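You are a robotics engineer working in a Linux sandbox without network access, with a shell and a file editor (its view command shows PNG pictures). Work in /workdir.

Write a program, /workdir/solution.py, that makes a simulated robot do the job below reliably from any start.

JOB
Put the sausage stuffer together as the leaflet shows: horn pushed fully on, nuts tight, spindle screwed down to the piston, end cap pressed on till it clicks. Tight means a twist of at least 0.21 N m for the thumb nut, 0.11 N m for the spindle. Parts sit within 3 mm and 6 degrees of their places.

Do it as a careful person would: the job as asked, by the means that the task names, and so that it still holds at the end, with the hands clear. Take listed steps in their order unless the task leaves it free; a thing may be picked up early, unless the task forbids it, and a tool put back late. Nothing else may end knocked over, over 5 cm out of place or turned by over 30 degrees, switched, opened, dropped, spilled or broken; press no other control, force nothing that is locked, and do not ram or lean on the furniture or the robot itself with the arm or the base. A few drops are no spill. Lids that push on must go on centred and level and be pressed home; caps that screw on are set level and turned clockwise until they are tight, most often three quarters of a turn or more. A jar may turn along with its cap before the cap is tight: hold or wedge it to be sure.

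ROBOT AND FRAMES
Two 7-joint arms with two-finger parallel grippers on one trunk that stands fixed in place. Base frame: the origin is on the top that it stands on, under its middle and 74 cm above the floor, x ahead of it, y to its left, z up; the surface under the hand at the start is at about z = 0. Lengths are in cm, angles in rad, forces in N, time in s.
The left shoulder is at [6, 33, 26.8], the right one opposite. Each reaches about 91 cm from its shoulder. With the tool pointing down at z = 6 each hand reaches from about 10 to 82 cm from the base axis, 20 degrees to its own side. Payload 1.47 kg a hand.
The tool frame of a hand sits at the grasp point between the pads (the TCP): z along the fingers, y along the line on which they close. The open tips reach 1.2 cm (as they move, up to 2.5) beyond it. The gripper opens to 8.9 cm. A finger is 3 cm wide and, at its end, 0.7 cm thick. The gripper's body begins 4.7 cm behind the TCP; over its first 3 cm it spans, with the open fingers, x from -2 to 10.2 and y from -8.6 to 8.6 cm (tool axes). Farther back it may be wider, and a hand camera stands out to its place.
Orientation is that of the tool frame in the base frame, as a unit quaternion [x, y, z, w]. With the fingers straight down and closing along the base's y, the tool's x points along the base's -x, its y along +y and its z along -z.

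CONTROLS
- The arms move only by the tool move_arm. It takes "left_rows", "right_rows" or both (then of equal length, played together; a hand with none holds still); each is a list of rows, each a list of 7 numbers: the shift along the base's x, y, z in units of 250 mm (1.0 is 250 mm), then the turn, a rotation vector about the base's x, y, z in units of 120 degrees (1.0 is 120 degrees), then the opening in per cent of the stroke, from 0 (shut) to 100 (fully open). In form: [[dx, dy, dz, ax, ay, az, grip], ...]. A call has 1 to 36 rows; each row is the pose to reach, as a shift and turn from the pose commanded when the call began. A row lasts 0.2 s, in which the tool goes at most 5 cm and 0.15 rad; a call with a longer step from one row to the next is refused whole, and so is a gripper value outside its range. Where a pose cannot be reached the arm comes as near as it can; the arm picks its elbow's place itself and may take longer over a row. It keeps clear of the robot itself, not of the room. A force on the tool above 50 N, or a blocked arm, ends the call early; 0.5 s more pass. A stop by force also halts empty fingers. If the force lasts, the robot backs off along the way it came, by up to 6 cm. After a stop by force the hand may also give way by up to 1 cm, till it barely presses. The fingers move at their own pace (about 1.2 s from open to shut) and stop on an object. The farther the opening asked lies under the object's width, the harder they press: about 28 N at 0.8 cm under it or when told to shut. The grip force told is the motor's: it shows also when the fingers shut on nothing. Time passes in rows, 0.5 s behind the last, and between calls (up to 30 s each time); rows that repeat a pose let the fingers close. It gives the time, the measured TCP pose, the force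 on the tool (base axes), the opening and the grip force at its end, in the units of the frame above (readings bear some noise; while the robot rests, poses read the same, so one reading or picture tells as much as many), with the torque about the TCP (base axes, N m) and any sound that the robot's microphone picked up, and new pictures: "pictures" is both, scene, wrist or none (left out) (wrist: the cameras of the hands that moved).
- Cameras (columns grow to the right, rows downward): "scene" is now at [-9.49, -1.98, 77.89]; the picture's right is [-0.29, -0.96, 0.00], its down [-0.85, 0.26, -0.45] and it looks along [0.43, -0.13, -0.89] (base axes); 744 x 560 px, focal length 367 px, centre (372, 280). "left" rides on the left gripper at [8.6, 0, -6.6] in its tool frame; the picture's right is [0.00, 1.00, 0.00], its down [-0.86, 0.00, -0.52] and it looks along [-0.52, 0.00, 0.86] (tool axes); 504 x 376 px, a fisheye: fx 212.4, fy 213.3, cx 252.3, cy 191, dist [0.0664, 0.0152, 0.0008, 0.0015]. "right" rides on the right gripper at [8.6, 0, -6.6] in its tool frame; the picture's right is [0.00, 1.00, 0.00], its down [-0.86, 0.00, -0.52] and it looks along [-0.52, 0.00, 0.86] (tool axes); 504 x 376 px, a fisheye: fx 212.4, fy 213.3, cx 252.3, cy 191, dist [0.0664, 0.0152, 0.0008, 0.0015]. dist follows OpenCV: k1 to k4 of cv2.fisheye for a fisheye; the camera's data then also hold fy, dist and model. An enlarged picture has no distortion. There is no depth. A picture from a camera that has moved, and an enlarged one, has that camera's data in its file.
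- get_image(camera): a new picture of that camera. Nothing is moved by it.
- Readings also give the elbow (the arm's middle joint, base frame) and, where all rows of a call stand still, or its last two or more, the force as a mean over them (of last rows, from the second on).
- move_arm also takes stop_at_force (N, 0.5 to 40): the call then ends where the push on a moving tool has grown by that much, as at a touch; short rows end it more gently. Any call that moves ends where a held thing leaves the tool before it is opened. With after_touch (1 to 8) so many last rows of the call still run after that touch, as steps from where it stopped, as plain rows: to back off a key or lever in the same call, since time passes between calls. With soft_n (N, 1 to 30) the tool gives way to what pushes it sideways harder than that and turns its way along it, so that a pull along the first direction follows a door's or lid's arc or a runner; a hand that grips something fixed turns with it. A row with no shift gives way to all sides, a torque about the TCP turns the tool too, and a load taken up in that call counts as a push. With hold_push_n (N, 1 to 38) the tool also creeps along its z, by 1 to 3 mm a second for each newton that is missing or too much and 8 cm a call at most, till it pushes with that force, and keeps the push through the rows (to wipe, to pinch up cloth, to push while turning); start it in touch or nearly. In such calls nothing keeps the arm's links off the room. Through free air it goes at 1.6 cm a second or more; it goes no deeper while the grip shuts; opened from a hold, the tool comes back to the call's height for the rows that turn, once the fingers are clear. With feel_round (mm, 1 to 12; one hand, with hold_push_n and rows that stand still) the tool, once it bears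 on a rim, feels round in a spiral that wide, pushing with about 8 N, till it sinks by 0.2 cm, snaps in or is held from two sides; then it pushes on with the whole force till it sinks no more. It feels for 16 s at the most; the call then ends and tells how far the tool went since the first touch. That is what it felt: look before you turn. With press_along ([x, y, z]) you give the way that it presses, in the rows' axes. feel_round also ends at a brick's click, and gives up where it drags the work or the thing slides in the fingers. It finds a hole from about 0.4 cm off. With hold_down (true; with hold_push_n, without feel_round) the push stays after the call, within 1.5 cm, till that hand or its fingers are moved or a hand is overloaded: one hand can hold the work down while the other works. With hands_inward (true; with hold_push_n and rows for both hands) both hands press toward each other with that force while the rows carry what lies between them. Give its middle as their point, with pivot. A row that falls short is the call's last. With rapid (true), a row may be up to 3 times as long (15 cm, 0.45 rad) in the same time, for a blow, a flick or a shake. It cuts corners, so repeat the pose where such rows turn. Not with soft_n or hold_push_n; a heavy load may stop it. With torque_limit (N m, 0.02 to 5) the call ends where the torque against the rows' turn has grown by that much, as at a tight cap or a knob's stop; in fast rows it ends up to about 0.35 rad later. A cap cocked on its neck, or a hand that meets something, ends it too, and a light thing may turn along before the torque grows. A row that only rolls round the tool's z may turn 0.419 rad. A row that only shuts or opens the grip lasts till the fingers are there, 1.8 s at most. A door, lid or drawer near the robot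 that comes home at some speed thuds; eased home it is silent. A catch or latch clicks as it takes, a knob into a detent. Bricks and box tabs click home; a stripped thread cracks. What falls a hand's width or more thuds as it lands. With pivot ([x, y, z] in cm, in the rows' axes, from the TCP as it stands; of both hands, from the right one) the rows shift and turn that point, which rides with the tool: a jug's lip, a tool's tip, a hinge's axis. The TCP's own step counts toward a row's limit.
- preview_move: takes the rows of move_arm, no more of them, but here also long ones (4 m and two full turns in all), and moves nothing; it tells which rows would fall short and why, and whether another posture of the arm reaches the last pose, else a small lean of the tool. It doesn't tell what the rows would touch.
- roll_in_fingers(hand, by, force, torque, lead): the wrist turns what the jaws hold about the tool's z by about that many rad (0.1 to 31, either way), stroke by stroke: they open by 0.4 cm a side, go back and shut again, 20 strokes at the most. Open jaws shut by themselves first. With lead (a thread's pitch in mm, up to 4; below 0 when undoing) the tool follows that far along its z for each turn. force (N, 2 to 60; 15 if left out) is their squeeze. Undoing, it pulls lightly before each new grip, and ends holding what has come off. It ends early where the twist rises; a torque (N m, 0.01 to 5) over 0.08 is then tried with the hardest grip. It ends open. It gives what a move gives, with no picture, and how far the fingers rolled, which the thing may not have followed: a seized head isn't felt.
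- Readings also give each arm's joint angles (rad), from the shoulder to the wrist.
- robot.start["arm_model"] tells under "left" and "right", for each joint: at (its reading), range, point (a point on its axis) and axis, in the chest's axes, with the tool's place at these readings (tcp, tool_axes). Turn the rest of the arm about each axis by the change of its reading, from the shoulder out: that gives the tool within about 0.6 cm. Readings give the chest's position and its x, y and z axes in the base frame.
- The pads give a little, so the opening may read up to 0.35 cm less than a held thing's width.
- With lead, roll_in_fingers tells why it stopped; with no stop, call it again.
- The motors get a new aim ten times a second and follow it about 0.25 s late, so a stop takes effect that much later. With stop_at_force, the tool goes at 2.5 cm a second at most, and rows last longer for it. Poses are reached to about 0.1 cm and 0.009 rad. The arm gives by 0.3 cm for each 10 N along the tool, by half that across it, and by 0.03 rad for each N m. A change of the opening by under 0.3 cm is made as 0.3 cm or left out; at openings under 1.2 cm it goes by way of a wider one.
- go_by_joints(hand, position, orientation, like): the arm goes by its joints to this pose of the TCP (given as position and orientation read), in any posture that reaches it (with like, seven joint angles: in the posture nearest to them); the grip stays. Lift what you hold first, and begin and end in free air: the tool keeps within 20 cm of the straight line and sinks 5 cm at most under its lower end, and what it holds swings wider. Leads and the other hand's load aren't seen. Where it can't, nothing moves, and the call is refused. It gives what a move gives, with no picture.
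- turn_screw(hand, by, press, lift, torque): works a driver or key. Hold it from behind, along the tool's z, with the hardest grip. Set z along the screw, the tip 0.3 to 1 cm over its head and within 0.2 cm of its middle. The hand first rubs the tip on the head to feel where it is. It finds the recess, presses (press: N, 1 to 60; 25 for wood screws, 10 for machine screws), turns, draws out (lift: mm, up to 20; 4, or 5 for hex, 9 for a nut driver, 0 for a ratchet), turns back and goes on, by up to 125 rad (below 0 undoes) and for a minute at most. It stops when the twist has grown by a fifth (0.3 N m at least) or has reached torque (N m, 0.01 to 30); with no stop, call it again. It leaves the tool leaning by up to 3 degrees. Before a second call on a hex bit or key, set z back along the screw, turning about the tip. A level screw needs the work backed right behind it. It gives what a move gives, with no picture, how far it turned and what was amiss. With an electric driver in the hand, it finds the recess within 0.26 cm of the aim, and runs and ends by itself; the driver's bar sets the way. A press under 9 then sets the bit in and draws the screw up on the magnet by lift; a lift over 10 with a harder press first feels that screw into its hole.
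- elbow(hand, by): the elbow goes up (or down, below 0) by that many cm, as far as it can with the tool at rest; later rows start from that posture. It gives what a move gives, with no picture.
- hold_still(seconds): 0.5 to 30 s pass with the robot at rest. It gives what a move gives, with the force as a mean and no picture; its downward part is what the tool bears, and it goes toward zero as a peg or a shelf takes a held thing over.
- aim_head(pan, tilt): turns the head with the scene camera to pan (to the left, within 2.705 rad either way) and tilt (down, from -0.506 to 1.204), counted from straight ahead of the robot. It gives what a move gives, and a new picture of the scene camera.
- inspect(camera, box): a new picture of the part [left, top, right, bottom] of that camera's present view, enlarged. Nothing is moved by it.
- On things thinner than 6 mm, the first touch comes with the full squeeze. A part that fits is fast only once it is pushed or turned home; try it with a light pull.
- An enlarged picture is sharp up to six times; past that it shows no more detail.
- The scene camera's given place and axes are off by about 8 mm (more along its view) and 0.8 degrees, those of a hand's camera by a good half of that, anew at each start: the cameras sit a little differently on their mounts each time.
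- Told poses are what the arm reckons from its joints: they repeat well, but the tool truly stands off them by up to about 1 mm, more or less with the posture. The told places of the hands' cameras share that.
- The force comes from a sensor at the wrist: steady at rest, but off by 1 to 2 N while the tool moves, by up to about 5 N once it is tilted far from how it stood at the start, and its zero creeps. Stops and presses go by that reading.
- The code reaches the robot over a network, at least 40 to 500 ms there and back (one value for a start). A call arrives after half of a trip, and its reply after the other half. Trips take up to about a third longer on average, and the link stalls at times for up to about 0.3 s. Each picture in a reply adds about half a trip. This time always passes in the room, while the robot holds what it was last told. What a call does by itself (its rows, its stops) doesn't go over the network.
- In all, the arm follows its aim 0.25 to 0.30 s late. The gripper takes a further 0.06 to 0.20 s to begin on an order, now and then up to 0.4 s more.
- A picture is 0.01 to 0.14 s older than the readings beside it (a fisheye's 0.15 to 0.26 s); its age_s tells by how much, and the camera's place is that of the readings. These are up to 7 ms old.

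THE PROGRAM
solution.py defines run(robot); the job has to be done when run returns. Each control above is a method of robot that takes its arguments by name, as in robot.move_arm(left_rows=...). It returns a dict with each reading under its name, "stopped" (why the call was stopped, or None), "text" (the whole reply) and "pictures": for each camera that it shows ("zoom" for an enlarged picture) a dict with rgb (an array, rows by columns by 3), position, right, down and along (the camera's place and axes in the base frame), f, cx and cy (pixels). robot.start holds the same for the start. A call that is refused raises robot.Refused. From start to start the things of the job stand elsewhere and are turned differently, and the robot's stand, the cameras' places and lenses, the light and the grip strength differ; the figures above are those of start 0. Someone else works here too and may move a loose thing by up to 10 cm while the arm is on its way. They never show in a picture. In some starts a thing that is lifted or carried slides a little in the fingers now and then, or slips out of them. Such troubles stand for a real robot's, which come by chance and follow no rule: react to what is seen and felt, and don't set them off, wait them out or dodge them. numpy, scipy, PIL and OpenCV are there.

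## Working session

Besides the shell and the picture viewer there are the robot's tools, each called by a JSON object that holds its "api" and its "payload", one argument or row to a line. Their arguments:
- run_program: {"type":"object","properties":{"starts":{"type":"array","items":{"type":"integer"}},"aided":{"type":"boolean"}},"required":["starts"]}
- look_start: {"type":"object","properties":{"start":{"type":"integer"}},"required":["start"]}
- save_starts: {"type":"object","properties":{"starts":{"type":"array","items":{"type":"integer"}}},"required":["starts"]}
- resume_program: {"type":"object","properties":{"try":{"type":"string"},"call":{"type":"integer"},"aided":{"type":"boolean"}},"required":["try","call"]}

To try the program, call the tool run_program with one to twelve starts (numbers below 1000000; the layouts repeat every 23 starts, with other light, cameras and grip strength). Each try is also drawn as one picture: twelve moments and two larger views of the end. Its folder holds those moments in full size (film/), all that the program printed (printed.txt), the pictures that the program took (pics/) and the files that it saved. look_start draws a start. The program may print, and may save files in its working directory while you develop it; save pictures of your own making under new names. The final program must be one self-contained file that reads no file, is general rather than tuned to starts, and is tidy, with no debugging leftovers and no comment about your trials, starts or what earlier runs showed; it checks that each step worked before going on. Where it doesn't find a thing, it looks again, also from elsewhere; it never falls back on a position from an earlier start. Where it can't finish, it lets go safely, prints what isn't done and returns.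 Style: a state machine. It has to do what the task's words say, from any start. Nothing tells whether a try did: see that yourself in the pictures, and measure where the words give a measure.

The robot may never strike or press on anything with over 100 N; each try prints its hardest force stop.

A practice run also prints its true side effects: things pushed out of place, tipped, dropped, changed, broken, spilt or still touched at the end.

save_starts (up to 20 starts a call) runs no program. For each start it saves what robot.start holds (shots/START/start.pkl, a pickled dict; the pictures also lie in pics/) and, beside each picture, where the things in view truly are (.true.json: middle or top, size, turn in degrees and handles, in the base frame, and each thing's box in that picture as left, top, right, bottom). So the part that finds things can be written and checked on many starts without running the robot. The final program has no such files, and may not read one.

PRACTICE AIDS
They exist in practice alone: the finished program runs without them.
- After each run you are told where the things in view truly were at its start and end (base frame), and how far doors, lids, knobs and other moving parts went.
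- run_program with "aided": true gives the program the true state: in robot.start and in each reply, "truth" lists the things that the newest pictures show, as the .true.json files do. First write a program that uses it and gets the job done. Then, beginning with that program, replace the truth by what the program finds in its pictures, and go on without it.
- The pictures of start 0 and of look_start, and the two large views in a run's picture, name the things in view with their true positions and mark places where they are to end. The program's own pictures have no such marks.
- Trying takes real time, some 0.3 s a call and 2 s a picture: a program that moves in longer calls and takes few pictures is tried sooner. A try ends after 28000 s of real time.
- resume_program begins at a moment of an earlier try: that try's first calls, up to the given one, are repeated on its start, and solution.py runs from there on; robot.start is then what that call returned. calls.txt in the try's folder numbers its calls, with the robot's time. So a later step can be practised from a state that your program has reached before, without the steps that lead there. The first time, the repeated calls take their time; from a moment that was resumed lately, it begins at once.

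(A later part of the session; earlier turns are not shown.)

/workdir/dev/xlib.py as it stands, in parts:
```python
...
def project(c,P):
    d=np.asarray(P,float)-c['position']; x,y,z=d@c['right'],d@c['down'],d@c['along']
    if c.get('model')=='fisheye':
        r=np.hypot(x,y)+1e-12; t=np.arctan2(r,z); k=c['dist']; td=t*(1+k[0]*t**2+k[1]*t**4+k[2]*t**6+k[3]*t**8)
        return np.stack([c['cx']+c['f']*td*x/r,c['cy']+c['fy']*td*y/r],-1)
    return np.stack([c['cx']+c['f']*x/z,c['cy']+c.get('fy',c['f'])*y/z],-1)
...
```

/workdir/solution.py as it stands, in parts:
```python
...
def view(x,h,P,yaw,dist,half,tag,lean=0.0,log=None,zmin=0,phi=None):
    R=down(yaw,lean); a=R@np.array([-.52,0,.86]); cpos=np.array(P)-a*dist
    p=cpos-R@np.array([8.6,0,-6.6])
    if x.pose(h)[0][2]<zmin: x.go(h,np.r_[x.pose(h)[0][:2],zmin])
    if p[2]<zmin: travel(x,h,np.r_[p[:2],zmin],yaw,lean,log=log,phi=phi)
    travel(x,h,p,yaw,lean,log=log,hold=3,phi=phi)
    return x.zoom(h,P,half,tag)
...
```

```bash
cd /workdir
python3 - <<'E'
import sys; sys.path.insert(0,'/workdir/dev')
import cv2,numpy as np,pickle
from xlib import project
S=pickle.load(open('runs/006_start0/shots.pkl','rb'))
out=[]
for z,ax,off in ((S[0],1,0),(S[1],1,0),(S[2],1,0),(S[3],1,0),(S[4],0,0)):
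    p,R=z['other']; k=16
    A,Z=np.meshgrid(np.arange(-10,10,1/k),np.arange(-19,4,1/k))
    P=np.zeros(A.shape+(3,)); P[...,ax]=A; P[...,2]=Z
    u=project(z,P@R.T+p).astype(np.float32)
    im=cv2.remap(z['rgb'][:,:,::-1].copy(),u[...,0],u[...,1],cv2.INTER_CUBIC)
    im=(255*(im/255)**0.6).astype(np.uint8)
    for v in range(-10,10,2): cv2.line(im,((v+10)*k,0),((v+10)*k,999),(255,255,0) if v else (0,0,255),1)
    for v in range(-18,4,2): cv2.line(im,(0,(v+19)*k),(999,(v+19)*k),(255,255,0) if v else (0,0,255),1)
    out.append(im)
cv2.imwrite('pics/s.png',np.hstack(out))
E
```

```text
(no output)
```

View /workdir/pics/s.png

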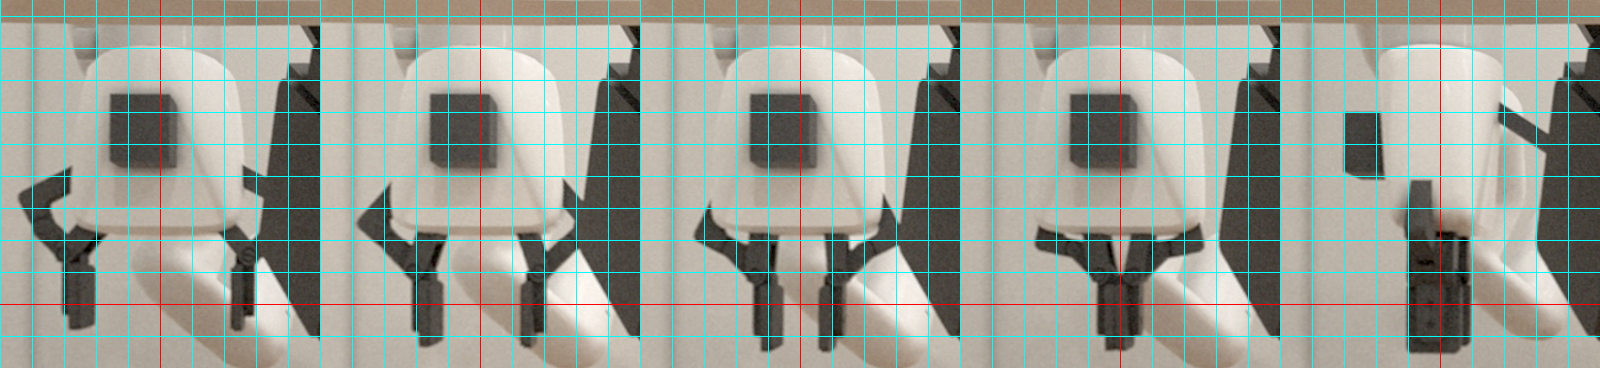

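```bash
mkdir -p /workdir/src; cd /workdir; cat > src/a_geometry.py <<'E'
import numpy as np
import cv2
from scipy.spatial.transform import Rotation

PI = np.pi
UP = np.array([0.0, 0.0, 1.0])
HANDS = ("left", "right")


# ------------------------------------------------------------------ geometry

def vec(*values):
    return np.array(values, float)


def unit(v):
    return v / np.maximum(np.linalg.norm(v, axis=-1, keepdims=True), 1e-12)


def wrap(angle, period=2 * PI):
    return (angle + period / 2) % period - period / 2


def turn(rotvec):
    return Rotation.from_rotvec(rotvec).as_matrix()


def turn_of(matrix):
    return Rotation.from_matrix(matrix).as_rotvec()


def heading(angle):
    return vec(np.cos(angle), np.sin(angle), 0)


class Pose:
    """A place and an attitude; `a @ b` is pose or points b, given in a's frame."""

    def __init__(self, p=(0, 0, 0), R=None):
        self.p = np.array(p, float)
        self.R = np.eye(3) if R is None else R

    @classmethod
    def flat(cls, x, y, z=0.0, yaw=0.0):
        return cls((x, y, z), turn(yaw * UP))

    def __matmul__(self, other):
        if isinstance(other, Pose):
            return Pose(self.p + self.R @ other.p, self.R @ other.R)
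        return np.asarray(other, float) @ self.R.T + self.p

    def inverse(self):
        return Pose(-self.R.T @ self.p, self.R.T)

    def shifted(self, shift):
        return Pose(self.p + shift, self.R)

    def nudged(self, step):
        """Shifted by step[:3] and turned by step[3:], both in its own axes."""
        return self @ Pose(step[:3], turn(step[3:]))

    @property
    def yaw(self):
        return np.arctan2(self.R[1, 0] - self.R[0, 1], self.R[0, 0] + self.R[1, 1])

    @property
    def tilt(self):
        return np.arccos(np.clip(self.R[2, 2], -1, 1))


def tool_down(p, yaw, lean=0.0):
    """Fingers down, camera looking toward `yaw`; `lean` swings the fingers that way."""
    return Pose(p, turn(yaw * UP) @ turn(vec(0, -lean, 0)) @ np.diag([-1.0, 1.0, -1.0]))


def tool_yaw(tool):
    return np.arctan2(-tool.R[0, 1], tool.R[1, 1])


class Solids:
    """Upright boxes and cylinders, each in a pose, that tell their distance to points."""

    def __init__(self, items):
        self.items = list(items)
        self.centre = np.array([pose.p for pose, _, _ in self.items]).reshape(-1, 3)
        self.axes = np.array([pose.R for pose, _, _ in self.items]).reshape(-1, 3, 3)
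        self.half = np.array([half for _, half, _ in self.items], float).reshape(-1, 3)
        self.radius = np.array([radius for _, _, radius in self.items], float)

    def distance(self, points):
        best = np.full(points.shape[:-1], 99.0)
        for centre, axes, half, radius in zip(self.centre, self.axes, self.half, self.radius):
            q = np.abs((points - centre) @ axes) - half
            x, y, z = q[..., 0], q[..., 1], q[..., 2]
            side = np.hypot(np.maximum(x, 0), np.maximum(y, 0)) + np.minimum(np.maximum(x, y), 0) - radius
            gap = np.hypot(np.maximum(side, 0), np.maximum(z, 0)) + np.minimum(np.maximum(side, z), 0)
            best = np.minimum(best, gap)
        return best


def box(x, y, z):
    """A solid spanning these (low, high) ranges."""
    spans = np.array([x, y, z], float)
    return Pose(spans.mean(1)), (spans[:, 1] - spans[:, 0]) / 2, 0.0


def drum(radius, z0, z1, x=0.0, y=0.0):
    return Pose((x, y, (z0 + z1) / 2)), vec(0, 0, (z1 - z0) / 2), radius


def placed(pose, solids):
    return [(pose @ own, half, radius) for own, half, radius in solids]
E
cat > src/d_kinematics.py <<'E'


# ---------------------------------------------------------------- kinematics

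STROKE = 8.88


def finger_reach(opening):
    """How far the finger tips stand beyond the TCP; they swing on 5.5 cm links."""
    return np.sqrt(5.5 ** 2 - (opening / 2 - 0.89) ** 2) - 3.0


def gripper_balls(opening):
    """Spheres (x, y, z, radius) in the tool frame that fill out the gripper."""
    tip, half = finger_reach(opening), opening / 2
    balls = []
    for side in (-1, 1):
        for x in (-1.15, 0, 1.15):
            balls.append((x, side * (half + 0.35), tip - 0.38, 0.38))
        for x in (-0.9, 0.9):
            balls += [(x, side * (half + 0.65), tip - up, 0.68) for up in (1.5, 2.5, 3.5)]
        balls += [(0, side * (half + 1.4), tip - 4.4, 1.3), (0, side * (half + 2.8), tip - 5.5, 1.0),
                  (0, side * (half + 4.0), tip - 6.5, 1.0), (0, side * (half + 3.4), tip - 7.8, 1.0),
                  (0, side * 3.2, -6.8, 2.2), (0, side * 2.3, -9.5, 3.1), (-4.3, side * 0.9, -9.0, 1.4)]
        balls += [(8.6, side * 1.0, z, 1.7) for z in (-6.4, -8.2)]
    balls += [(0, 0, -6.8, 2.2), (-4.0, 0, -11.0, 2.0), (5.5, 0, -10.8, 1.4), (0, 0, -13.0, 4.4)]
    return np.array(balls, float)


class Chain:
    """One arm's joints and a coarse model of its links. Postures come in rows of seven angles."""

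    def __init__(self, model, chest, side):
        self.side = side
        self.zero = np.array(model["at"])
        self.low, self.high = np.array(model["range"]).T
        self.points = np.array(model["point"]) + chest
        self.axes = unit(np.array(model["axis"]))
        self.tcp = np.array(model["tcp"]) + chest
        self.tool = turn(turn_of(np.array(model["tool_axes"]).T))
        self.foot = self.points[0] * vec(1, 1, 0)

    def forward(self, q):
        """Joint points, joint axes, TCP and tool axes."""
        R = np.tile(np.eye(3), (len(q), 1, 1))
        t = np.zeros((len(q), 3))
        points, axes = [], []
        for i, (point, axis) in enumerate(zip(self.points, self.axes)):
            points.append(R @ point + t)
            axes.append(R @ axis)
            R = R @ turn((q[:, i] - self.zero[i])[:, None] * axis)
            t = points[-1] - R @ point
        return np.stack(points, 1), np.stack(axes, 1), R @ self.tcp + t, R @ self.tool

    def pose(self, q):
        _, _, p, R = self.forward(q[None])
        return Pose(p[0], R[0])

    def solve(self, q, p, R, rounds=14):
        """Postures near q, with the same elbow swivel (joint 3), at these tool poses; and which of them exist."""
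        q = np.array(q, float)
        free = [0, 1, 3, 4, 5, 6]
        for _ in range(rounds):
            points, axes, at, has = self.forward(q)
            error = np.concatenate([(p - at) / 30, turn_of(R @ has.transpose(0, 2, 1))], 1)
            J = np.concatenate([np.cross(axes, at[:, None] - points) / 30, axes], 2)[:, free]
            step = np.linalg.solve(J @ J.transpose(0, 2, 1) + 1e-4 * np.eye(6), J @ error[..., None])[..., 0]
            q[:, free] += step / np.maximum(1, np.abs(step).max(1, keepdims=True) / 0.5)
        return q, np.abs(error).max(1) < 2e-3

    def postures(self, tool, swivels, flipped):
        """Elbow-up postures at a tool pose, with the wrist the usual way or turned over."""
        offset = tool.p - self.foot
        azimuth = np.arctan2(offset[1], offset[0])
        roll = self.side * (azimuth - tool_yaw(tool))
        seeds = [[self.side * azimuth - 0.8 * s, -0.2, s, 2.2, PI * flipped, -0.9 if flipped else 1.0,
                  roll + PI * (not flipped)] for s in swivels]
        q, found = self.solve(seeds, tool.p, tool.R)
        q[:, [4, 6]] = wrap(q[:, [4, 6]])
        return q[found]

    def slack(self, q):
        """How far each posture is from its nearest joint stop."""
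        return np.minimum(q - self.low, self.high - q).min(-1)

    def balls(self, q, in_tool):
        """Spheres of the trunk end, of the elbow and forearm, and of the hand: centres and radii of each group."""
        points, axes, p, R = self.forward(q)
        shoulder, upper, elbow, wrist, flange = (points[:, i] for i in (1, 2, 3, 4, 6))
        up, hinge, along, bend = unit(upper - shoulder), axes[:, 1], unit(wrist - elbow), axes[:, 3]
        back = -R[:, :, 2]
        fore = axes[:, 4] * np.sign(np.sum(axes[:, 4] * along, 1))[:, None]
        hinge, bend, twist = self.side * hinge, self.side * bend, self.side * axes[:, 5]
        near = [(shoulder - 22 * UP, 5.8), (shoulder - 16 * UP, 5.0), (shoulder - 10 * UP + hinge, 5.2),
                (shoulder - 5 * UP + 4 * hinge, 5.2), (shoulder + 4 * hinge, 5.2), (shoulder - 3.5 * hinge, 5.0),
                (shoulder + 6 * up - 3 * hinge, 5.2), (shoulder + 12 * up, 5.0)]
        middle = [(shoulder + 19 * up, 4.8), (upper - 4 * up + 3 * bend, 5.0), (elbow + 4 * bend, 4.8),
                  (elbow - 3 * bend, 4.8), (wrist - 27 * fore - 2 * bend, 5.0), (wrist - 20 * fore, 4.4),
                  (wrist - 13 * fore, 4.4), (wrist - 6 * fore - 2 * twist, 4.6)]
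        hand = [(wrist - 2.5 * twist, 4.4), (wrist + 3.5 * twist, 4.2), (flange + 9.5 * back + 1.5 * twist, 4.8),
                (flange + 4 * back, 4.4)]
        groups = [(np.stack([c for c, _ in group], 1), np.array([r for _, r in group]))
                  for group in (near, middle, hand)]
        carried = p[:, None] + in_tool[:, :3] @ R.transpose(0, 2, 1)
        groups[2] = np.concatenate([groups[2][0], carried], 1), np.r_[groups[2][1], in_tool[:, 3]]
        return groups


def gap_between(a, b):
    """Least gap between two groups of spheres, for each posture."""
    apart = np.linalg.norm(a[0][:, :, None] - b[0][:, None], axis=-1)
    return (apart - a[1][:, None] - b[1]).min((1, 2))


def joined(groups):
    return np.concatenate([c for c, _ in groups], 1), np.concatenate([r for _, r in groups])
E
cat > dev/show_balls.py <<'E'
import pickle,sys
exec(open('src/a_geometry.py').read()+open('src/d_kinematics.py').read())
sys.path.insert(0,'dev'); from xlib import project
ims=[]
for s in (3,9,11,18):
    st=pickle.load(open(f'shots/{s}/start.pkl','rb')); c=st['pictures']['scene']; im=c['rgb'][:,:,::-1].copy()
    for h in HANDS:
        ch=Chain(st['arm_model'][h],np.array(st['chest position']),1 if h=='right' else -1)
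        for g,col in zip(ch.balls(np.array([st[h+'_joint angles']]),gripper_balls(8.88)),((0,0,255),(0,200,0),(255,0,0))):
            for P,r in zip(g[0][0],g[1]):
                d=unit(P-c['position']); a=unit(np.cross(d,UP)); b=np.cross(d,a); t=np.linspace(0,2*PI,24)
                cv2.polylines(im,[project(c,P+r*(np.cos(t)[:,None]*a+np.sin(t)[:,None]*b)).astype(np.int32)],True,col,1)
    ims.append(im)
cv2.imwrite('pics/s.png',np.vstack([np.hstack(ims[:2]),np.hstack(ims[2:])]))
E
python3 dev/show_balls.py
```

```text
(no output)
```

View /workdir/pics/s.png

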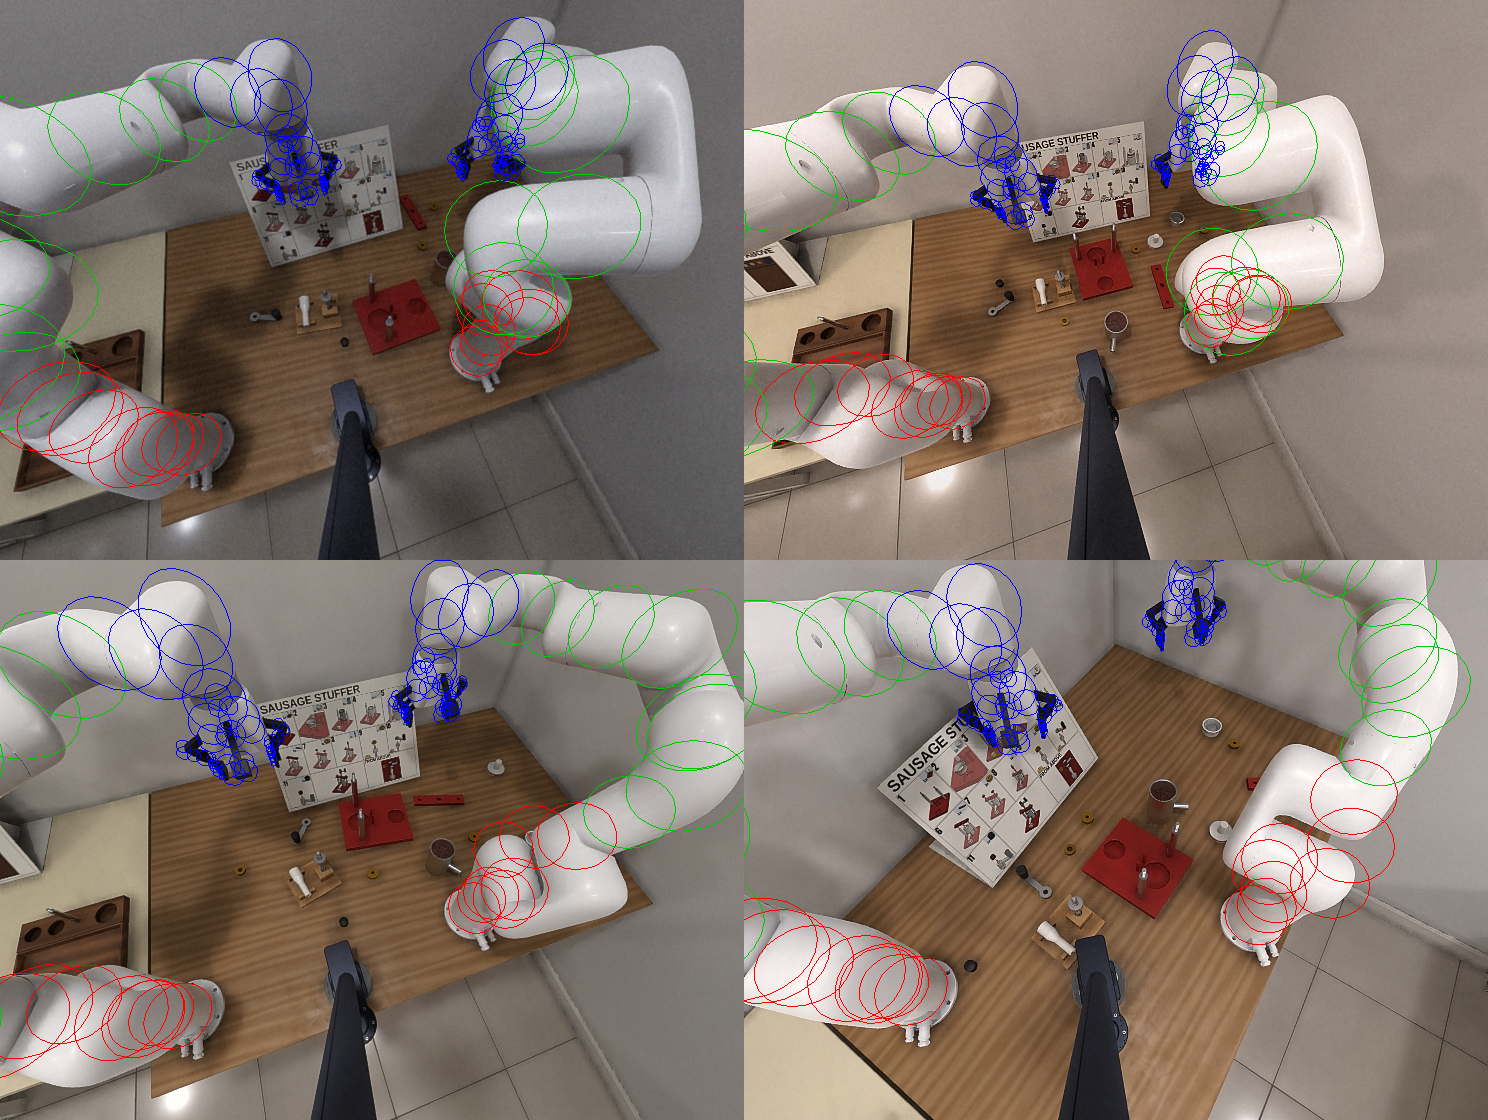

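```bash
cd /workdir; cat > dev/show_axes.py <<'E'
import pickle,sys
exec(open('src/a_geometry.py').read()+open('src/d_kinematics.py').read())
sys.path.insert(0,'dev'); from xlib import project
ims=[]
for s in (3,8,9,22):
    st=pickle.load(open(f'shots/{s}/start.pkl','rb')); c=st['pictures']['scene']; im=c['rgb'][:,:,::-1].copy()
    for h in HANDS:
        side=1 if h=='right' else -1
        ch=Chain(st['arm_model'][h],np.array(st['chest position']),side)
        pts,ax,p,R=ch.forward(np.array([st[h+'_joint angles']])); pts=pts[0]; ax=ax[0]
        fore=ax[4]*np.sign(ax[4]@(pts[4]-pts[3]))
        chain=np.array([ch.foot,pts[1],pts[2],pts[3],pts[4]-34.25*fore,pts[4],pts[6]+9.7*UP,p[0]])
        cv2.polylines(im,[project(c,chain).astype(np.int32)],False,(0,0,0),1)
        for i,col in ((1,(0,0,255)),(3,(0,160,0)),(5,(255,0,0))):
            for t in (-15,-10,-5,0,5,10,15):
                u=project(c,pts[i]+t*ax[i]).astype(int); cv2.circle(im,tuple(map(int,u)),2,col,-1); cv2.putText(im,str(t),tuple(map(int,u)),0,0.4,col,1)
    ims.append(im)
cv2.imwrite('pics/s.png',np.vstack([np.hstack(ims[:2]),np.hstack(ims[2:])]))
E
python3 dev/show_axes.py
```

```text
(no output)
```

View /workdir/pics/s.png

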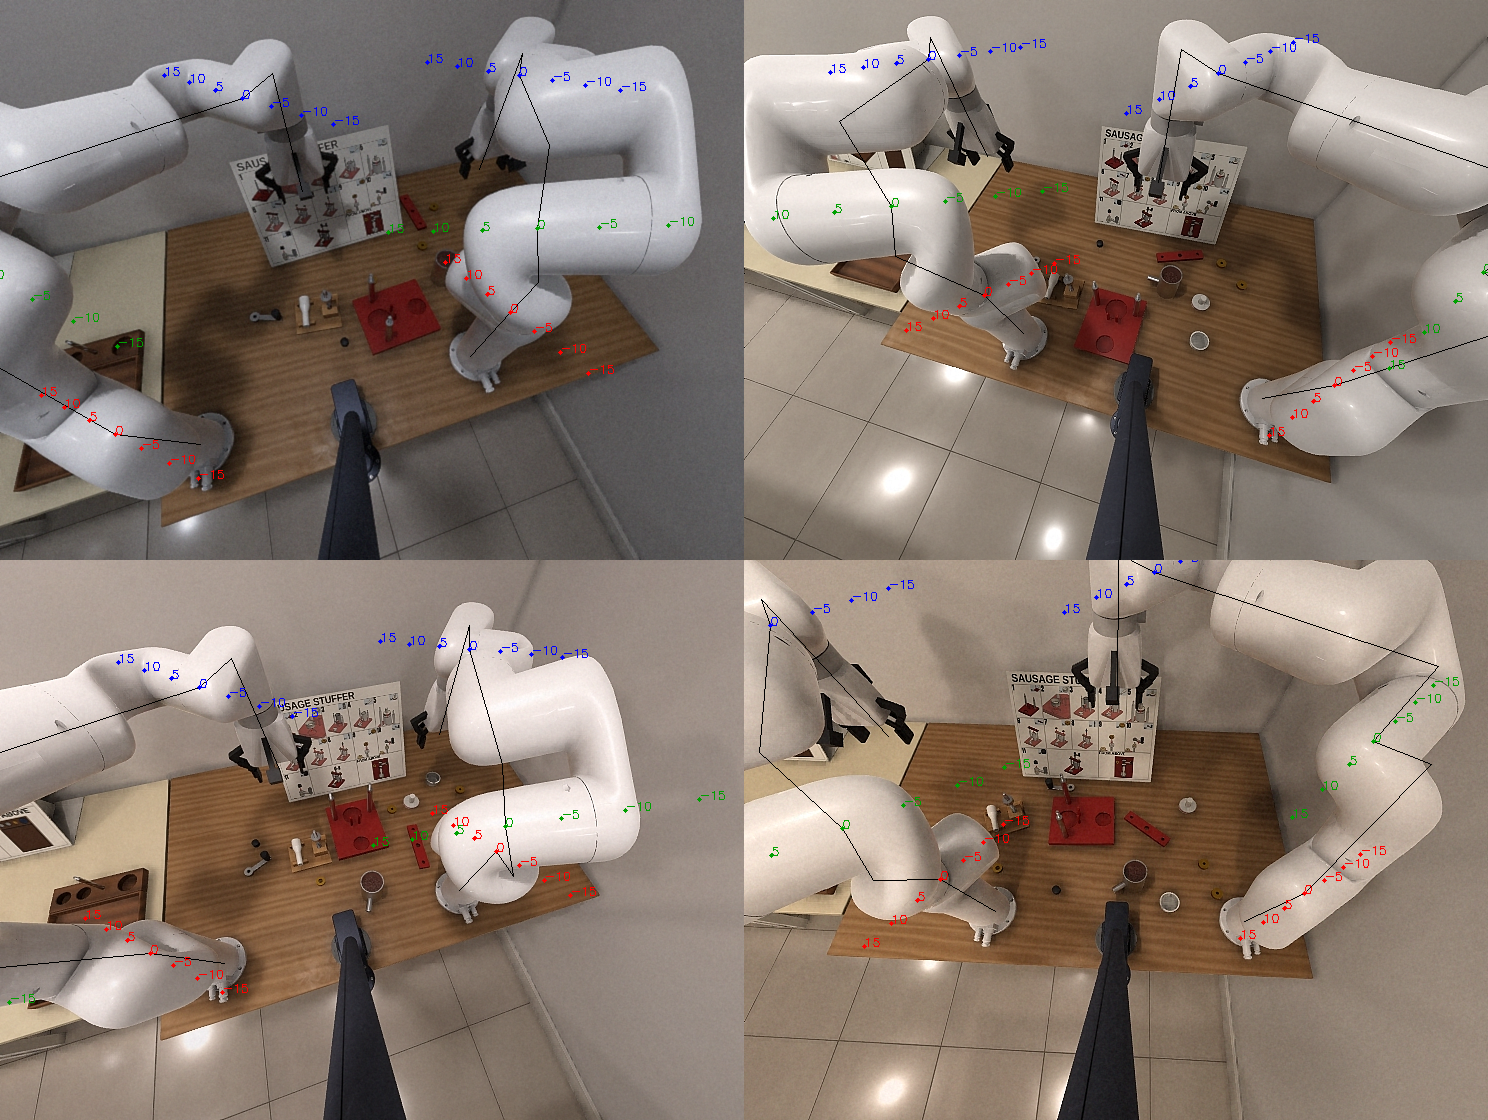

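```bash
cd /workdir; python3 - <<'E'
s=open('src/d_kinematics.py').read()
a=s.index("        up, hinge, along, bend ="); b=s.index("        groups = [(np.stack([c for c, _ in group]")
s=s[:a]+'''        up, back = unit(upper - shoulder), -R[:, :, 2]
        fore = axes[:, 4] * np.sign(np.sum(axes[:, 4] * (wrist - elbow), 1))[:, None]
        hinge, bend, twist = (self.side * axes[:, i] for i in (1, 3, 5))
        corner = wrist - 34.2 * fore
        near = [(shoulder - drop * UP, r) for drop, r in ((26, 6.3), (21, 5.0), (16, 4.9), (11, 4.9), (6, 4.9))]
        near += [(shoulder + out * hinge + rise * up, 4.9)
                 for out, rise in ((-1.5, 0), (4, 0), (9, 0), (9, 5.5), (9, 11), (4, 11.5), (-1, 12))]
        middle = [(shoulder + 18 * up, 4.8), (upper - 4 * up, 4.8), (wrist - 6 * fore - 5 * twist, 3.6)]
        middle += [(joint + out * bend, 4.4) for joint in (elbow, corner) for out in (1.5, -3.5, -8.3)]
        middle += [(wrist - behind * fore, 4.3) for behind in (28, 22, 17, 12)]
        hand = [(wrist - 5 * twist, 4.0), (wrist, 4.2), (flange + 10 * back, 4.4), (flange + 4 * back, 4.2)]
'''+s[b:]
open('src/d_kinematics.py','w').write(s)
E
sed -i 's/for s in (3,9,11,18)/for s in (3,8,11,18)/' dev/show_balls.py; python3 dev/show_balls.py; python3 -c "
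import cv2; i=cv2.imread('/workdir/pics/s.png'); cv2.imwrite('/workdir/pics/s.png',cv2.resize(i,None,fx=.7,fy=.7,interpolation=cv2.INTER_AREA))"
```

```text
(no output)
```

View /workdir/pics/s.png

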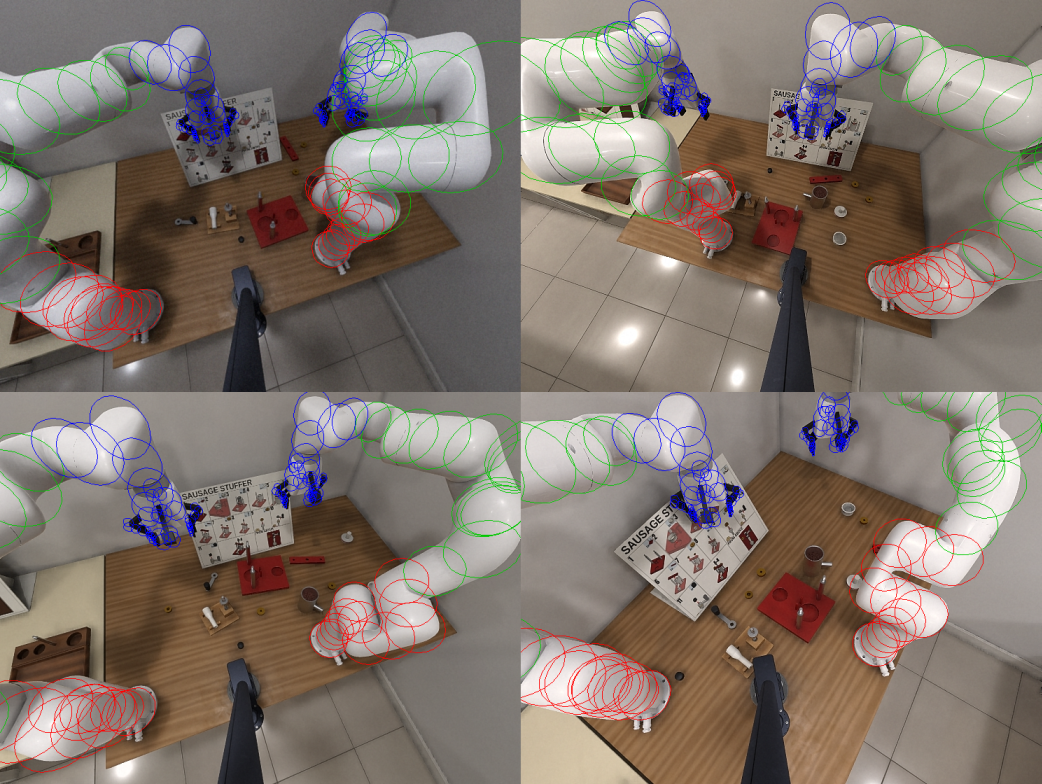

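```bash
cd /workdir; cat > src/b_pictures.py <<'E'


# ------------------------------------------------------------------ pictures

class Picture:
    """An undistorted picture and its camera; `mount` corrects the camera's told pose."""

    def __init__(self, data, mount=np.zeros(6)):
        self.rgb = np.asarray(data["rgb"], np.float32)
        axes = np.array([data["right"], data["down"], data["along"]], float).T
        self.told = Pose(data["position"], turn(turn_of(axes)))
        self.camera = self.told.nudged(mount)
        self.f = data["f"]
        self.centre = vec(data["cx"], data["cy"]) - 0.5
        self.size = vec(self.rgb.shape[1], self.rgb.shape[0])

    def project(self, points, camera=None):
        camera = camera or self.camera
        local = (points - camera.p) @ camera.R
        return self.centre + self.f * local[..., :2] / np.maximum(local[..., 2:], 1e-3)

    def inside(self, pixels, margin=2):
        return np.all((pixels >= margin) & (pixels < self.size - 1 - margin), -1)

    def on_level(self, pixels, z):
        rays = np.concatenate([(pixels - self.centre) / self.f, np.ones_like(pixels[..., :1])], -1) @ self.camera.R.T
        return self.camera.p + rays * ((z - self.camera.p[2]) / rays[..., 2:])

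    def scale(self, point):
        """Pixels to the centimetre at a point."""
        return self.f / ((point - self.camera.p) @ self.camera.R[:, 2])


def sample(image, pixels):
    flat = np.asarray(pixels, np.float32).reshape(-1, 2)
    rows = -(-len(flat) // 1024)
    grid = np.resize(flat, (rows, 1024, 2))
    values = cv2.remap(image, grid, None, cv2.INTER_LINEAR, borderMode=cv2.BORDER_REPLICATE)
    return values.reshape((-1,) + image.shape[2:])[:len(flat)].reshape(pixels.shape[:-1] + image.shape[2:])


def lens_pixels(lens, local):
    """Pixels of points (in camera axes) in a camera's own, unenlarged view."""
    out = np.maximum(np.hypot(local[:, 0], local[:, 1]), 1e-9)
    angle = np.arctan2(out, local[:, 2])
    if lens.get("model") == "fisheye":
        radius = angle * (1 + sum(k * angle ** (2 * i + 2) for i, k in enumerate(lens["dist"])))
    else:
        radius = np.tan(np.minimum(angle, 1.5))
    return vec(lens["cx"], lens["cy"]) + vec(lens["f"], lens.get("fy", lens["f"])) * local[:, :2] * (radius / out)[:, None]
E
cat > src/e_arm.py <<'E'


# ---------------------------------------------------------------------- arms

class Trouble(Exception):
    """A step did not go as planned."""


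SWIVELS = (0.0, -0.35, 0.35, -0.7, 0.7, -1.1, 1.1)
MAST = [drum(4.2, 0, 62), drum(6.0, 0, 2), box((-16, 2), (-8, 8), (62, 90))]
TABLE = box((-150, 150), (-150, 150), (-10, 0))


class Arm:
    """Readings, clearance and motion of one arm."""

    def __init__(self, cell, name):
        start = cell.robot.start
        self.cell, self.name = cell, name
        self.chain = Chain(start["arm_model"][name], np.array(start["chest position"]), 1 if name == "right" else -1)
        self.read(start)
        self.grip = self.opening
        self.load = np.zeros((0, 4))
        self.lens = start["pictures"][name]
        self.eye = self.tool.inverse() @ Picture(self.lens).told
        self.mount = np.zeros(6)

    def read(self, reply):
        def get(key):
            return np.array(reply[f"{self.name}_{key}"])
        self.tool = Pose(get("position"), Rotation.from_quat(get("orientation")).as_matrix())
        self.q, self.force, self.moment = get("joint angles"), get("ft_force"), get("moment")
        self.opening, self.squeeze = float(get("opening")), float(get("grip_force"))

    @property
    def other(self):
        return self.cell.arms["left" if self.name == "right" else "right"]

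    def in_tool(self):
        return np.concatenate([gripper_balls(self.opening), self.load])

    def body(self, q=None):
        return joined(self.chain.balls((self.q if q is None else q)[None], self.in_tool()))

    def safety(self, q, in_tool, things, other):
        """The least clearance of each posture, in units of the clearance wanted there."""
        near, middle, hand = self.chain.balls(q, in_tool)
        centres, radii = joined([(near[0][:, 5:], near[1][5:]), middle, hand])
        upper_arm, forearm = (middle[0][:, :2], middle[1][:2]), (middle[0][:, -2:], middle[1][-2:])
        return np.min([
            gap_between(hand, joined([near, upper_arm])) / 3.0,
            gap_between(forearm, near) / 1.0,
            gap_between((centres, radii), other) / 3.0,
            (self.cell.room.distance(centres) - radii).min(1) / 2.5,
            (things.distance(hand[0]) - hand[1]).min(1) / 0.8,
            (self.chain.slack(q) - 0.01) / 0.08], 0)

    def route(self, goal, things):
        """The safest of a few joint-space routes to a posture, as a list of postures, and its safety."""
        in_tool, other = self.in_tool(), self.other.body()
        ends = np.array([self.q, goal])
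        _, _, places, axes = self.chain.forward(ends)
        routes = [ends]
        for height in (22, 31, 40):
            for reach in (None, 36.0):
                offset = (places - self.chain.foot) * vec(1, 1, 0)
                if reach:
                    offset = unit(offset) * reach
                above = places * vec(1, 1, 0) + np.maximum(places[:, 2:], height) * UP
                lifted, ok = self.chain.solve(ends, above, axes)
                drawn, ok_too = self.chain.solve(lifted, self.chain.foot + offset + above * UP, axes)
                if ok.all() and ok_too.all():
                    routes.append(np.array([ends[0], lifted[0], drawn[0], drawn[1], lifted[1], ends[1]]))
                    routes.append(np.array([ends[0], drawn[0], drawn[1], ends[1]]))
        wanted = min(2.0, 0.9 * self.safety(ends, in_tool, things, other).min())
        best = None, -np.inf
        for route in sorted(routes, key=lambda r: np.linalg.norm(np.diff(r, axis=0), axis=1).sum()):
            q = np.concatenate([np.linspace(a, b, 2 + int(np.abs(b - a).max() / 0.04))
                                for a, b in zip(route, route[1:])])
            safety = self.safety(q, in_tool, things, other)
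            away = np.minimum(np.abs(q - ends[0]).max(1), np.abs(q - ends[1]).max(1)) > 0.3
            score = min(safety.min() / max(wanted, 0.05), safety[away].min(initial=9) / 1.5)
            if score > best[1]:
                best = route, score
            if score >= 1:
                break
        return best

    def follow(self, route):
        """Goes through a route by joints, in legs short enough to be taken as they are planned."""
        for a, b in zip(route, route[1:]):
            change = np.abs(b - a)
            legs = int(np.ceil(max(change[:6].max() / 0.8, change[6] / 2.4))) if change.max() > 2e-3 else 0
            for q in np.linspace(a, b, legs + 1)[1:]:
                tool = self.chain.pose(q)
                try:
                    reply = self.cell.call("go_by_joints", hand=self.name, position=tool.p.tolist(), like=q.tolist(),
                                           orientation=Rotation.from_matrix(tool.R).as_quat().tolist())
                except self.cell.robot.Refused as refusal:
                    raise Trouble(f"the {self.name} arm has no way there: {refusal}")
                if reply["stopped"] or np.abs(self.q - q).max() > 0.5:
                    raise Trouble(f"the {self.name} arm left its route: {reply['stopped']}")

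    def row(self, tool, grip=None):
        """The move_arm row that leads from the present pose to this one."""
        grip = self.grip if grip is None else grip
        return [*((tool.p - self.tool.p) / 25), *(turn_of(tool.R @ self.tool.R.T) / (2 * PI / 3)),
                float(np.clip(100 * grip / STROKE, 0, 100))]

    def move(self, tool, step=3.0, rest=0, **options):
        """Goes straight to a pose, `step` cm a row, and stays there for `rest` rows."""
        last = np.array(self.row(tool))
        count = max(1, np.linalg.norm(last[:3]) * 25 / step, np.linalg.norm(last[3:6]) * (2 * PI / 3) / 0.12)
        count = min(int(np.ceil(count)), 36 - rest)
        shares = np.minimum(np.arange(1, count + rest + 1) / count, 1)
        rows = [[*(last[:6] * share).tolist(), last[6]] for share in shares]
        return self.cell.call("move_arm", **{f"{self.name}_rows": rows}, **options)

    def set_grip(self, opening):
        self.grip = opening
        return self.cell.call("move_arm", **{f"{self.name}_rows": [self.row(self.tool)]})

    def look(self, points):
        """An enlarged picture of the hand's camera that takes in these points."""
        camera = (self.tool @ self.eye).nudged(self.mount)
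        return Picture(self.cell.enlarge(self.name, self.lens, camera.inverse() @ points), self.mount)


class Cell:
    """The robot with its two arms and the fixed room around it."""

    def __init__(self, robot):
        self.robot = robot
        self.room = Solids(MAST)
        self.arms = {name: Arm(self, name) for name in HANDS}

    def call(self, control, **arguments):
        reply = getattr(self.robot, control)(**arguments)
        for arm in self.arms.values():
            arm.read(reply)
        return reply

    def enlarge(self, camera, lens, local):
        size = np.array(lens["rgb"].shape[1::-1])
        pixels = lens_pixels(lens, local)
        low, high = np.clip(pixels.min(0) - 2, 0, size - 12), np.clip(pixels.max(0) + 2, 12, size)
        high = np.maximum(high, low + 12)
        return self.robot.inspect(camera=camera, box=[int(v) for v in (*low, *high)])["pictures"]["zoom"]
E
cat > dev/aid.py <<'E'


# ---- development only
import pickle, time
ROUGH={'stuffer base':[box((-8,8),(-9.5,9.5),(0,1.6)),drum(.9,0,15.8,-6,4.5),drum(.9,0,15.8,6,4.5),box((-2,2),(0,2),(0,5))],
 'stuffer barrel':[box((-3,3),(-4.7,4.7),(0,10))],'spindle':[drum(1.5,0,12.4)],'parts rest':[box((-6,6),(-5,5),(0,4))],
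 'leaflet':[box((-21,21),(-9.7,9.7),(0,9)),box((-21,21),(-6,9.7),(0,18)),box((-21,21),(-2,9.7),(0,26.5))],
 'crank':[box((-4.5,4.5),(-1.2,1.2),(0,4.4))],'piston':[drum(2.7,0,4.2)],'drip dish':[drum(2.6,0,2.2)]}
def truth_solids(truth,skip=()):
    out=[TABLE]
    for t in truth:
        if t['name'] in ROUGH and t['name'] not in skip: out+=placed(Pose.flat(*t['centre'][:2],0,np.radians(t['yaw'])),ROUGH[t['name']])
    return Solids(out)
def extra(r): return [l for l in r['text'].split('\n') if not l.startswith(('left','right','chest','head','time')) or 'short' in l]
def brief(arm,r): return f"t{r['time']} p{np.round(arm.tool.p,2)} F{arm.force} M{arm.moment} o{arm.opening} g{arm.squeeze} {extra(r)}"
def goto(arm,tool,things,minsafe=0.7):
    q=arm.chain.postures(tool,SWIVELS,False)
    if not len(q): return False
    s=arm.safety(q,arm.in_tool(),things,arm.other.body())
    cost=-np.minimum(s,1.5)*10+np.abs(q[:,2])+0.2*np.abs(q-arm.q).sum(1)
    i=np.argmin(cost)
    if s[i]<minsafe: return False
    route,score=arm.route(q[i],things)
    if score<0.3: print('no route',score); return False
    arm.follow(route); return True
def view_pose(P,yaw,dist,lean):
    t=tool_down((0,0,0),yaw,lean); return t.shifted(np.array(P)-t@(vec(8.6,0,-6.6)+dist*vec(-.52,0,.856)))
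def cube(P,r): return np.array(P)+r*np.array([[1,0,0],[-1,0,0],[0,1,0],[0,-1,0],[0,0,1],[0,0,-1]])*1.1
SHOTS=[]
def shot(arm,points,tag):
    d=arm.cell.enlarge(arm.name,arm.lens,(arm.tool@arm.eye).nudged(arm.mount).inverse()@points)
    d.update(tag=tag,hand=arm.name,tool=(arm.tool.p,arm.tool.R),opening=arm.opening); SHOTS.append(d); return d
def save_shots(): pickle.dump(SHOTS,open('shots.pkl','wb'))
E
cat > dev/e4.py <<'E'
def run(robot):
    cell=Cell(robot); truth=robot.start['truth']; things=truth_solids(truth)
    cell.room=Solids(MAST+[box((-100,100),(-100,-58),(0,200)),box((71,100),(-100,100),(0,200))])
    L,R=cell.arms['left'],cell.arms['right']
    T={t['name']:t for t in truth}
    t0=time.time()
    try:
        goto(L,tool_down((30,45,38),PI),things)
        goto(R,tool_down((30,-10,33),2.0),things)
        for d in ([3,2,-1],[.03,0,0],[0,-.03,0],[0,0,.03],[-.1,.1,0],[-5,0,0]):
            goal=R.tool.shifted(d); R.move(goal); a=R.tool.p-goal.p
            cell.call('hold_still',seconds=.5); b=R.tool.p-goal.p
            cell.call('hold_still',seconds=1.5); print(d,a.round(2),b.round(2),(R.tool.p-goal.p).round(2),turn_of(R.tool.R@goal.R.T).round(4))
        def series(arm,name,P,r,views,pts=None):
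            n=0
            for yaw,dist,lean in views:
                if goto(arm,view_pose(P,yaw,dist,lean),things):
                    cell.call('hold_still',seconds=.6); shot(arm,cube(P,r) if pts is None else pts,name); n+=1
            print(name,n,len(views),round(time.time()-t0))
        B=Pose.flat(29.3,4.2,0,np.radians(-93))
        pts=B@np.array([[x,y,0] for x in(-8.5,8.5) for y in(-10,10)]+[[x,4.5,16.5] for x in (-7,7)])
        series(R,'base',B@vec(0,2,6),0,[(y,30,0) for y in (2.2,3.1,-2.2,-1.2,-.2)]+[(-.3,31,.45),(2.0,33,.45),(2.6,33,-.35)],pts)
        series(R,'recess',B@vec(0,3,2),4.5,[(-.05,28,0),(3.1,28,0),(2.3,30,.4),(-.05,30,.5)])
        series(R,'stud',B@vec(6,4.5,14),2.2,[(2.0,20,.5),(2.5,18,0),(-1,18,0)])
        series(R,'barrel',[27.7,-15,6],6.5,[(1.4,24,0),(2.4,25,.4),(3.0,25,.4),(-2,24,0),(1.4,25,.6)])
        series(R,'piston',[17.9,-11.7,2],3.2,[(2.4,22,0),(3.1,24,.3),(-2.2,22,0),(2.6,24,.5)])
        series(R,'dish',[39.4,-23.7,1],3.2,[(1.0,22,0),(-1,22,.3),(-2.2,22,0),(1.4,22,.55)])
        series(R,'bar',[36.3,-41.8,.6],8,[(-1.5,22,0),(-.7,22,.3),(3,22,0),(-1.2,22,.5)])
        series(R,'nut',[41.6,-9.2,.7],2,[(1.2,24,0),(1.2,24,.4),(2.5,24,0)])
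        goto(R,tool_down((36,-30,38),PI),things)
        series(L,'base',B@vec(0,2,6),0,[(y,30,0) for y in (-2.2,3.1,2.2,1.2,.2)]+[(-2.0,33,.45),(-2.6,33,-.35)],pts)
        series(L,'rest',[34.9,24.5,4],8.5,[(-2.0,28,0),(3.1,28,0),(1.5,28,0),(-1.4,28,.45),(3.1,30,.3)])
        series(L,'spindle',[35.6,21.1,10],3,[(-2.0,18,0),(3.1,18,0),(1.5,18,.3),(-1.4,20,.6),(3.0,20,.6)])
        series(L,'horn',[34.4,27.5,2.7],4.6,[(-1.4,24,0),(3.3,24,.45),(-1.0,25,.45),(2.6,24,0)])
        series(L,'crank',[49.8,28.9,2],5,[(-1.4,22,0),(-.9,22,.45),(3,22,0),(1.4,24,0)])
        series(L,'ring',[44.4,37.6,.4],2,[(-1.4,20,0),(-1.4,20,.45),(3,20,0)])
        goto(L,tool_down((34,45,40),PI),things)
        series(R,'cap',[15.7,29.2,.9],2,[(2.0,24,0),(2.4,24,.4),(2.8,24,0)])
    finally: save_shots()
E
cat src/a_geometry.py src/b_pictures.py src/d_kinematics.py src/e_arm.py dev/aid.py dev/e4.py > solution.py
```

```text
(no output)
```

{"api": "run_program", "payload": {
  "starts": [4],
  "aided": true
}}

```text
start 4: the program ran to its end; ended at 324 s after 246 calls; force stops 0; side effects: none; picture: runs/008_start4/film.png
truly, at the start (base frame, cm): stuffer base middle [29.3, 4.2, 7.9], turned -93.0 degrees; drip dish middle [39.4, -23.7, 1.1], turned 152.0 degrees; stuffer barrel middle [27.7, -15.0, 5.0], turned -8.0 degrees; stuffing horn middle [34.4, 27.5, 2.7], turned -79.0 degrees; piston middle [17.9, -11.7, 2.1], turned -125.0 degrees; crossbar middle [36.3, -41.8, 0.6], turned -88.0 degrees; spacer ring middle [44.4, 37.6, 0.4], turned 20.0 degrees; crank middle [49.8, 28.9, 2.2], turned -176.0 degrees; thumb nut middle [20.6, -27.3, 0.7], turned 122.0 degrees; thumb nut middle [41.6, -9.2, 0.7], turned 101.0 degrees; spindle middle [35.6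, 21.1, 6.6], turned -79.0 degrees; end cap middle [15.7, 29.2, 0.9], turned 4.0 degrees; leaflet middle [57.7, -7.5, 13.3], turned -94.0 degrees; parts rest middle [34.9, 24.5, 1.6], turned -79.0 degrees
truly, at the end (base frame, cm): stuffer base middle [29.3, 4.2, 7.9], turned -93.0 degrees; drip dish middle [39.4, -23.7, 1.1], turned 152.0 degrees; stuffer barrel middle [27.7, -15.0, 5.0], turned -8.0 degrees; stuffing horn middle [34.4, 27.5, 2.7], turned -79.0 degrees; piston middle [17.9, -11.7, 2.1], turned -125.0 degrees; crossbar middle [36.3, -41.8, 0.6], turned -88.0 degrees; spacer ring middle [44.4, 37.6, 0.4], turned 20.0 degrees; crank middle [49.8, 28.9, 2.2], turned -176.0 degrees; thumb nut middle [20.6, -27.3, 0.7], turned 122.0 degrees; thumb nut middle [41.6, -9.2, 0.7], turned 101.0 degrees; spindle middle [35.6, 21.1, 6.6], turned -79.0 degrees; end cap middle [15.7, 29.2, 0.9], turned 4.0 degrees; parts rest middle [34.9, 24.5, 1.6], turned -79.0 degrees
[3, 2, -1] [ 0.07 -0.04  0.02] [ 0.05 -0.05  0.02] [ 0.05 -0.05  0.02] [-0.      0.      0.0028]
[0.03, 0, 0] [-0.03  0.    0.  ] [-0.03  0.    0.  ] [-0.03  0.    0.  ] [0. 0. 0.]
[0, -0.03, 0] [0.   0.03 0.  ] [0.   0.03 0.  ] [0.   0.03 0.  ] [0. 0. 0.]
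[0, 0, 0.03] [ 0.    0.   -0.03] [ 0.    0.   -0.03] [ 0.    0.   -0.03] [0. 0. 0.]
[-0.1, 0.1, 0] [-0.01  0.02 -0.03] [ 0.    0.02 -0.02] [ 0.    0.02 -0.02] [0. 0. 0.]
[-5, 0, 0] [-0.03 -0.05  0.02] [ 0.05 -0.05  0.04] [ 0.05 -0.05  0.04] [0. 0. 0.]
base 7 8 43
recess 3 4 55
stud 3 3 64
barrel 5 5 80
piston 4 4 92
dish 4 4 110
bar 3 4 120
nut 3 3 132
base 7 7 158
rest 5 5 174
spindle 5 5 190
horn 4 4 203
crank 4 4 216
ring 3 3 225
cap 1 3 233
```

```bash
cd /workdir
cat > dev/pk.py <<'E'
import sys,pickle,cv2,numpy as np
# pk.py file cols scale idx...
S=pickle.load(open(sys.argv[1],'rb')); cols=int(sys.argv[2]); sc=float(sys.argv[3])
idx=[int(a) for a in sys.argv[4:]]
if not idx: print(' '.join(f"{i}:{s['tag']}" for i,s in enumerate(S))); sys.exit()
ims=[]
for i in idx:
    im=cv2.resize(S[i]['rgb'][:,:,::-1],None,fx=sc,fy=sc,interpolation=cv2.INTER_AREA if sc<1 else cv2.INTER_CUBIC).copy()
    cv2.putText(im,f"{i} {S[i]['tag']}",(3,14),0,0.5,(0,255,255),1); ims.append(im)
H=max(i.shape[0] for i in ims); W=max(i.shape[1] for i in ims)
O=np.zeros(((len(ims)+cols-1)//cols*H,cols*W,3),np.uint8)
for k,i in enumerate(ims): O[k//cols*H:k//cols*H+i.shape[0],k%cols*W:k%cols*W+i.shape[1]]=i
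cv2.imwrite('/workdir/pics/s.png',O)
E
python3 dev/pk.py runs/008_start4/shots.pkl 1 1; python3 dev/pk.py runs/008_start4/shots.pkl 4 1 0 5 7 9 10 11 13 17 14 19 21 25
```

```text
0:base 1:base 2:base 3:base 4:base 5:base 6:base 7:recess 8:recess 9:recess 10:stud 11:stud 12:stud 13:barrel 14:barrel 15:barrel 16:barrel 17:barrel 18:piston 19:piston 20:piston 21:piston 22:dish 23:dish 24:dish 25:dish 26:bar 27:bar 28:bar 29:nut 30:nut 31:nut 32:base 33:base 34:base 35:base 36:base 37:base 38:base 39:rest 40:rest 41:rest 42:rest 43:rest 44:spindle 45:spindle 46:spindle 47:spindle 48:spindle 49:horn 50:horn 51:horn 52:horn 53:crank 54:crank 55:crank 56:crank 57:ring 58:ring 59:ring 60:cap
```

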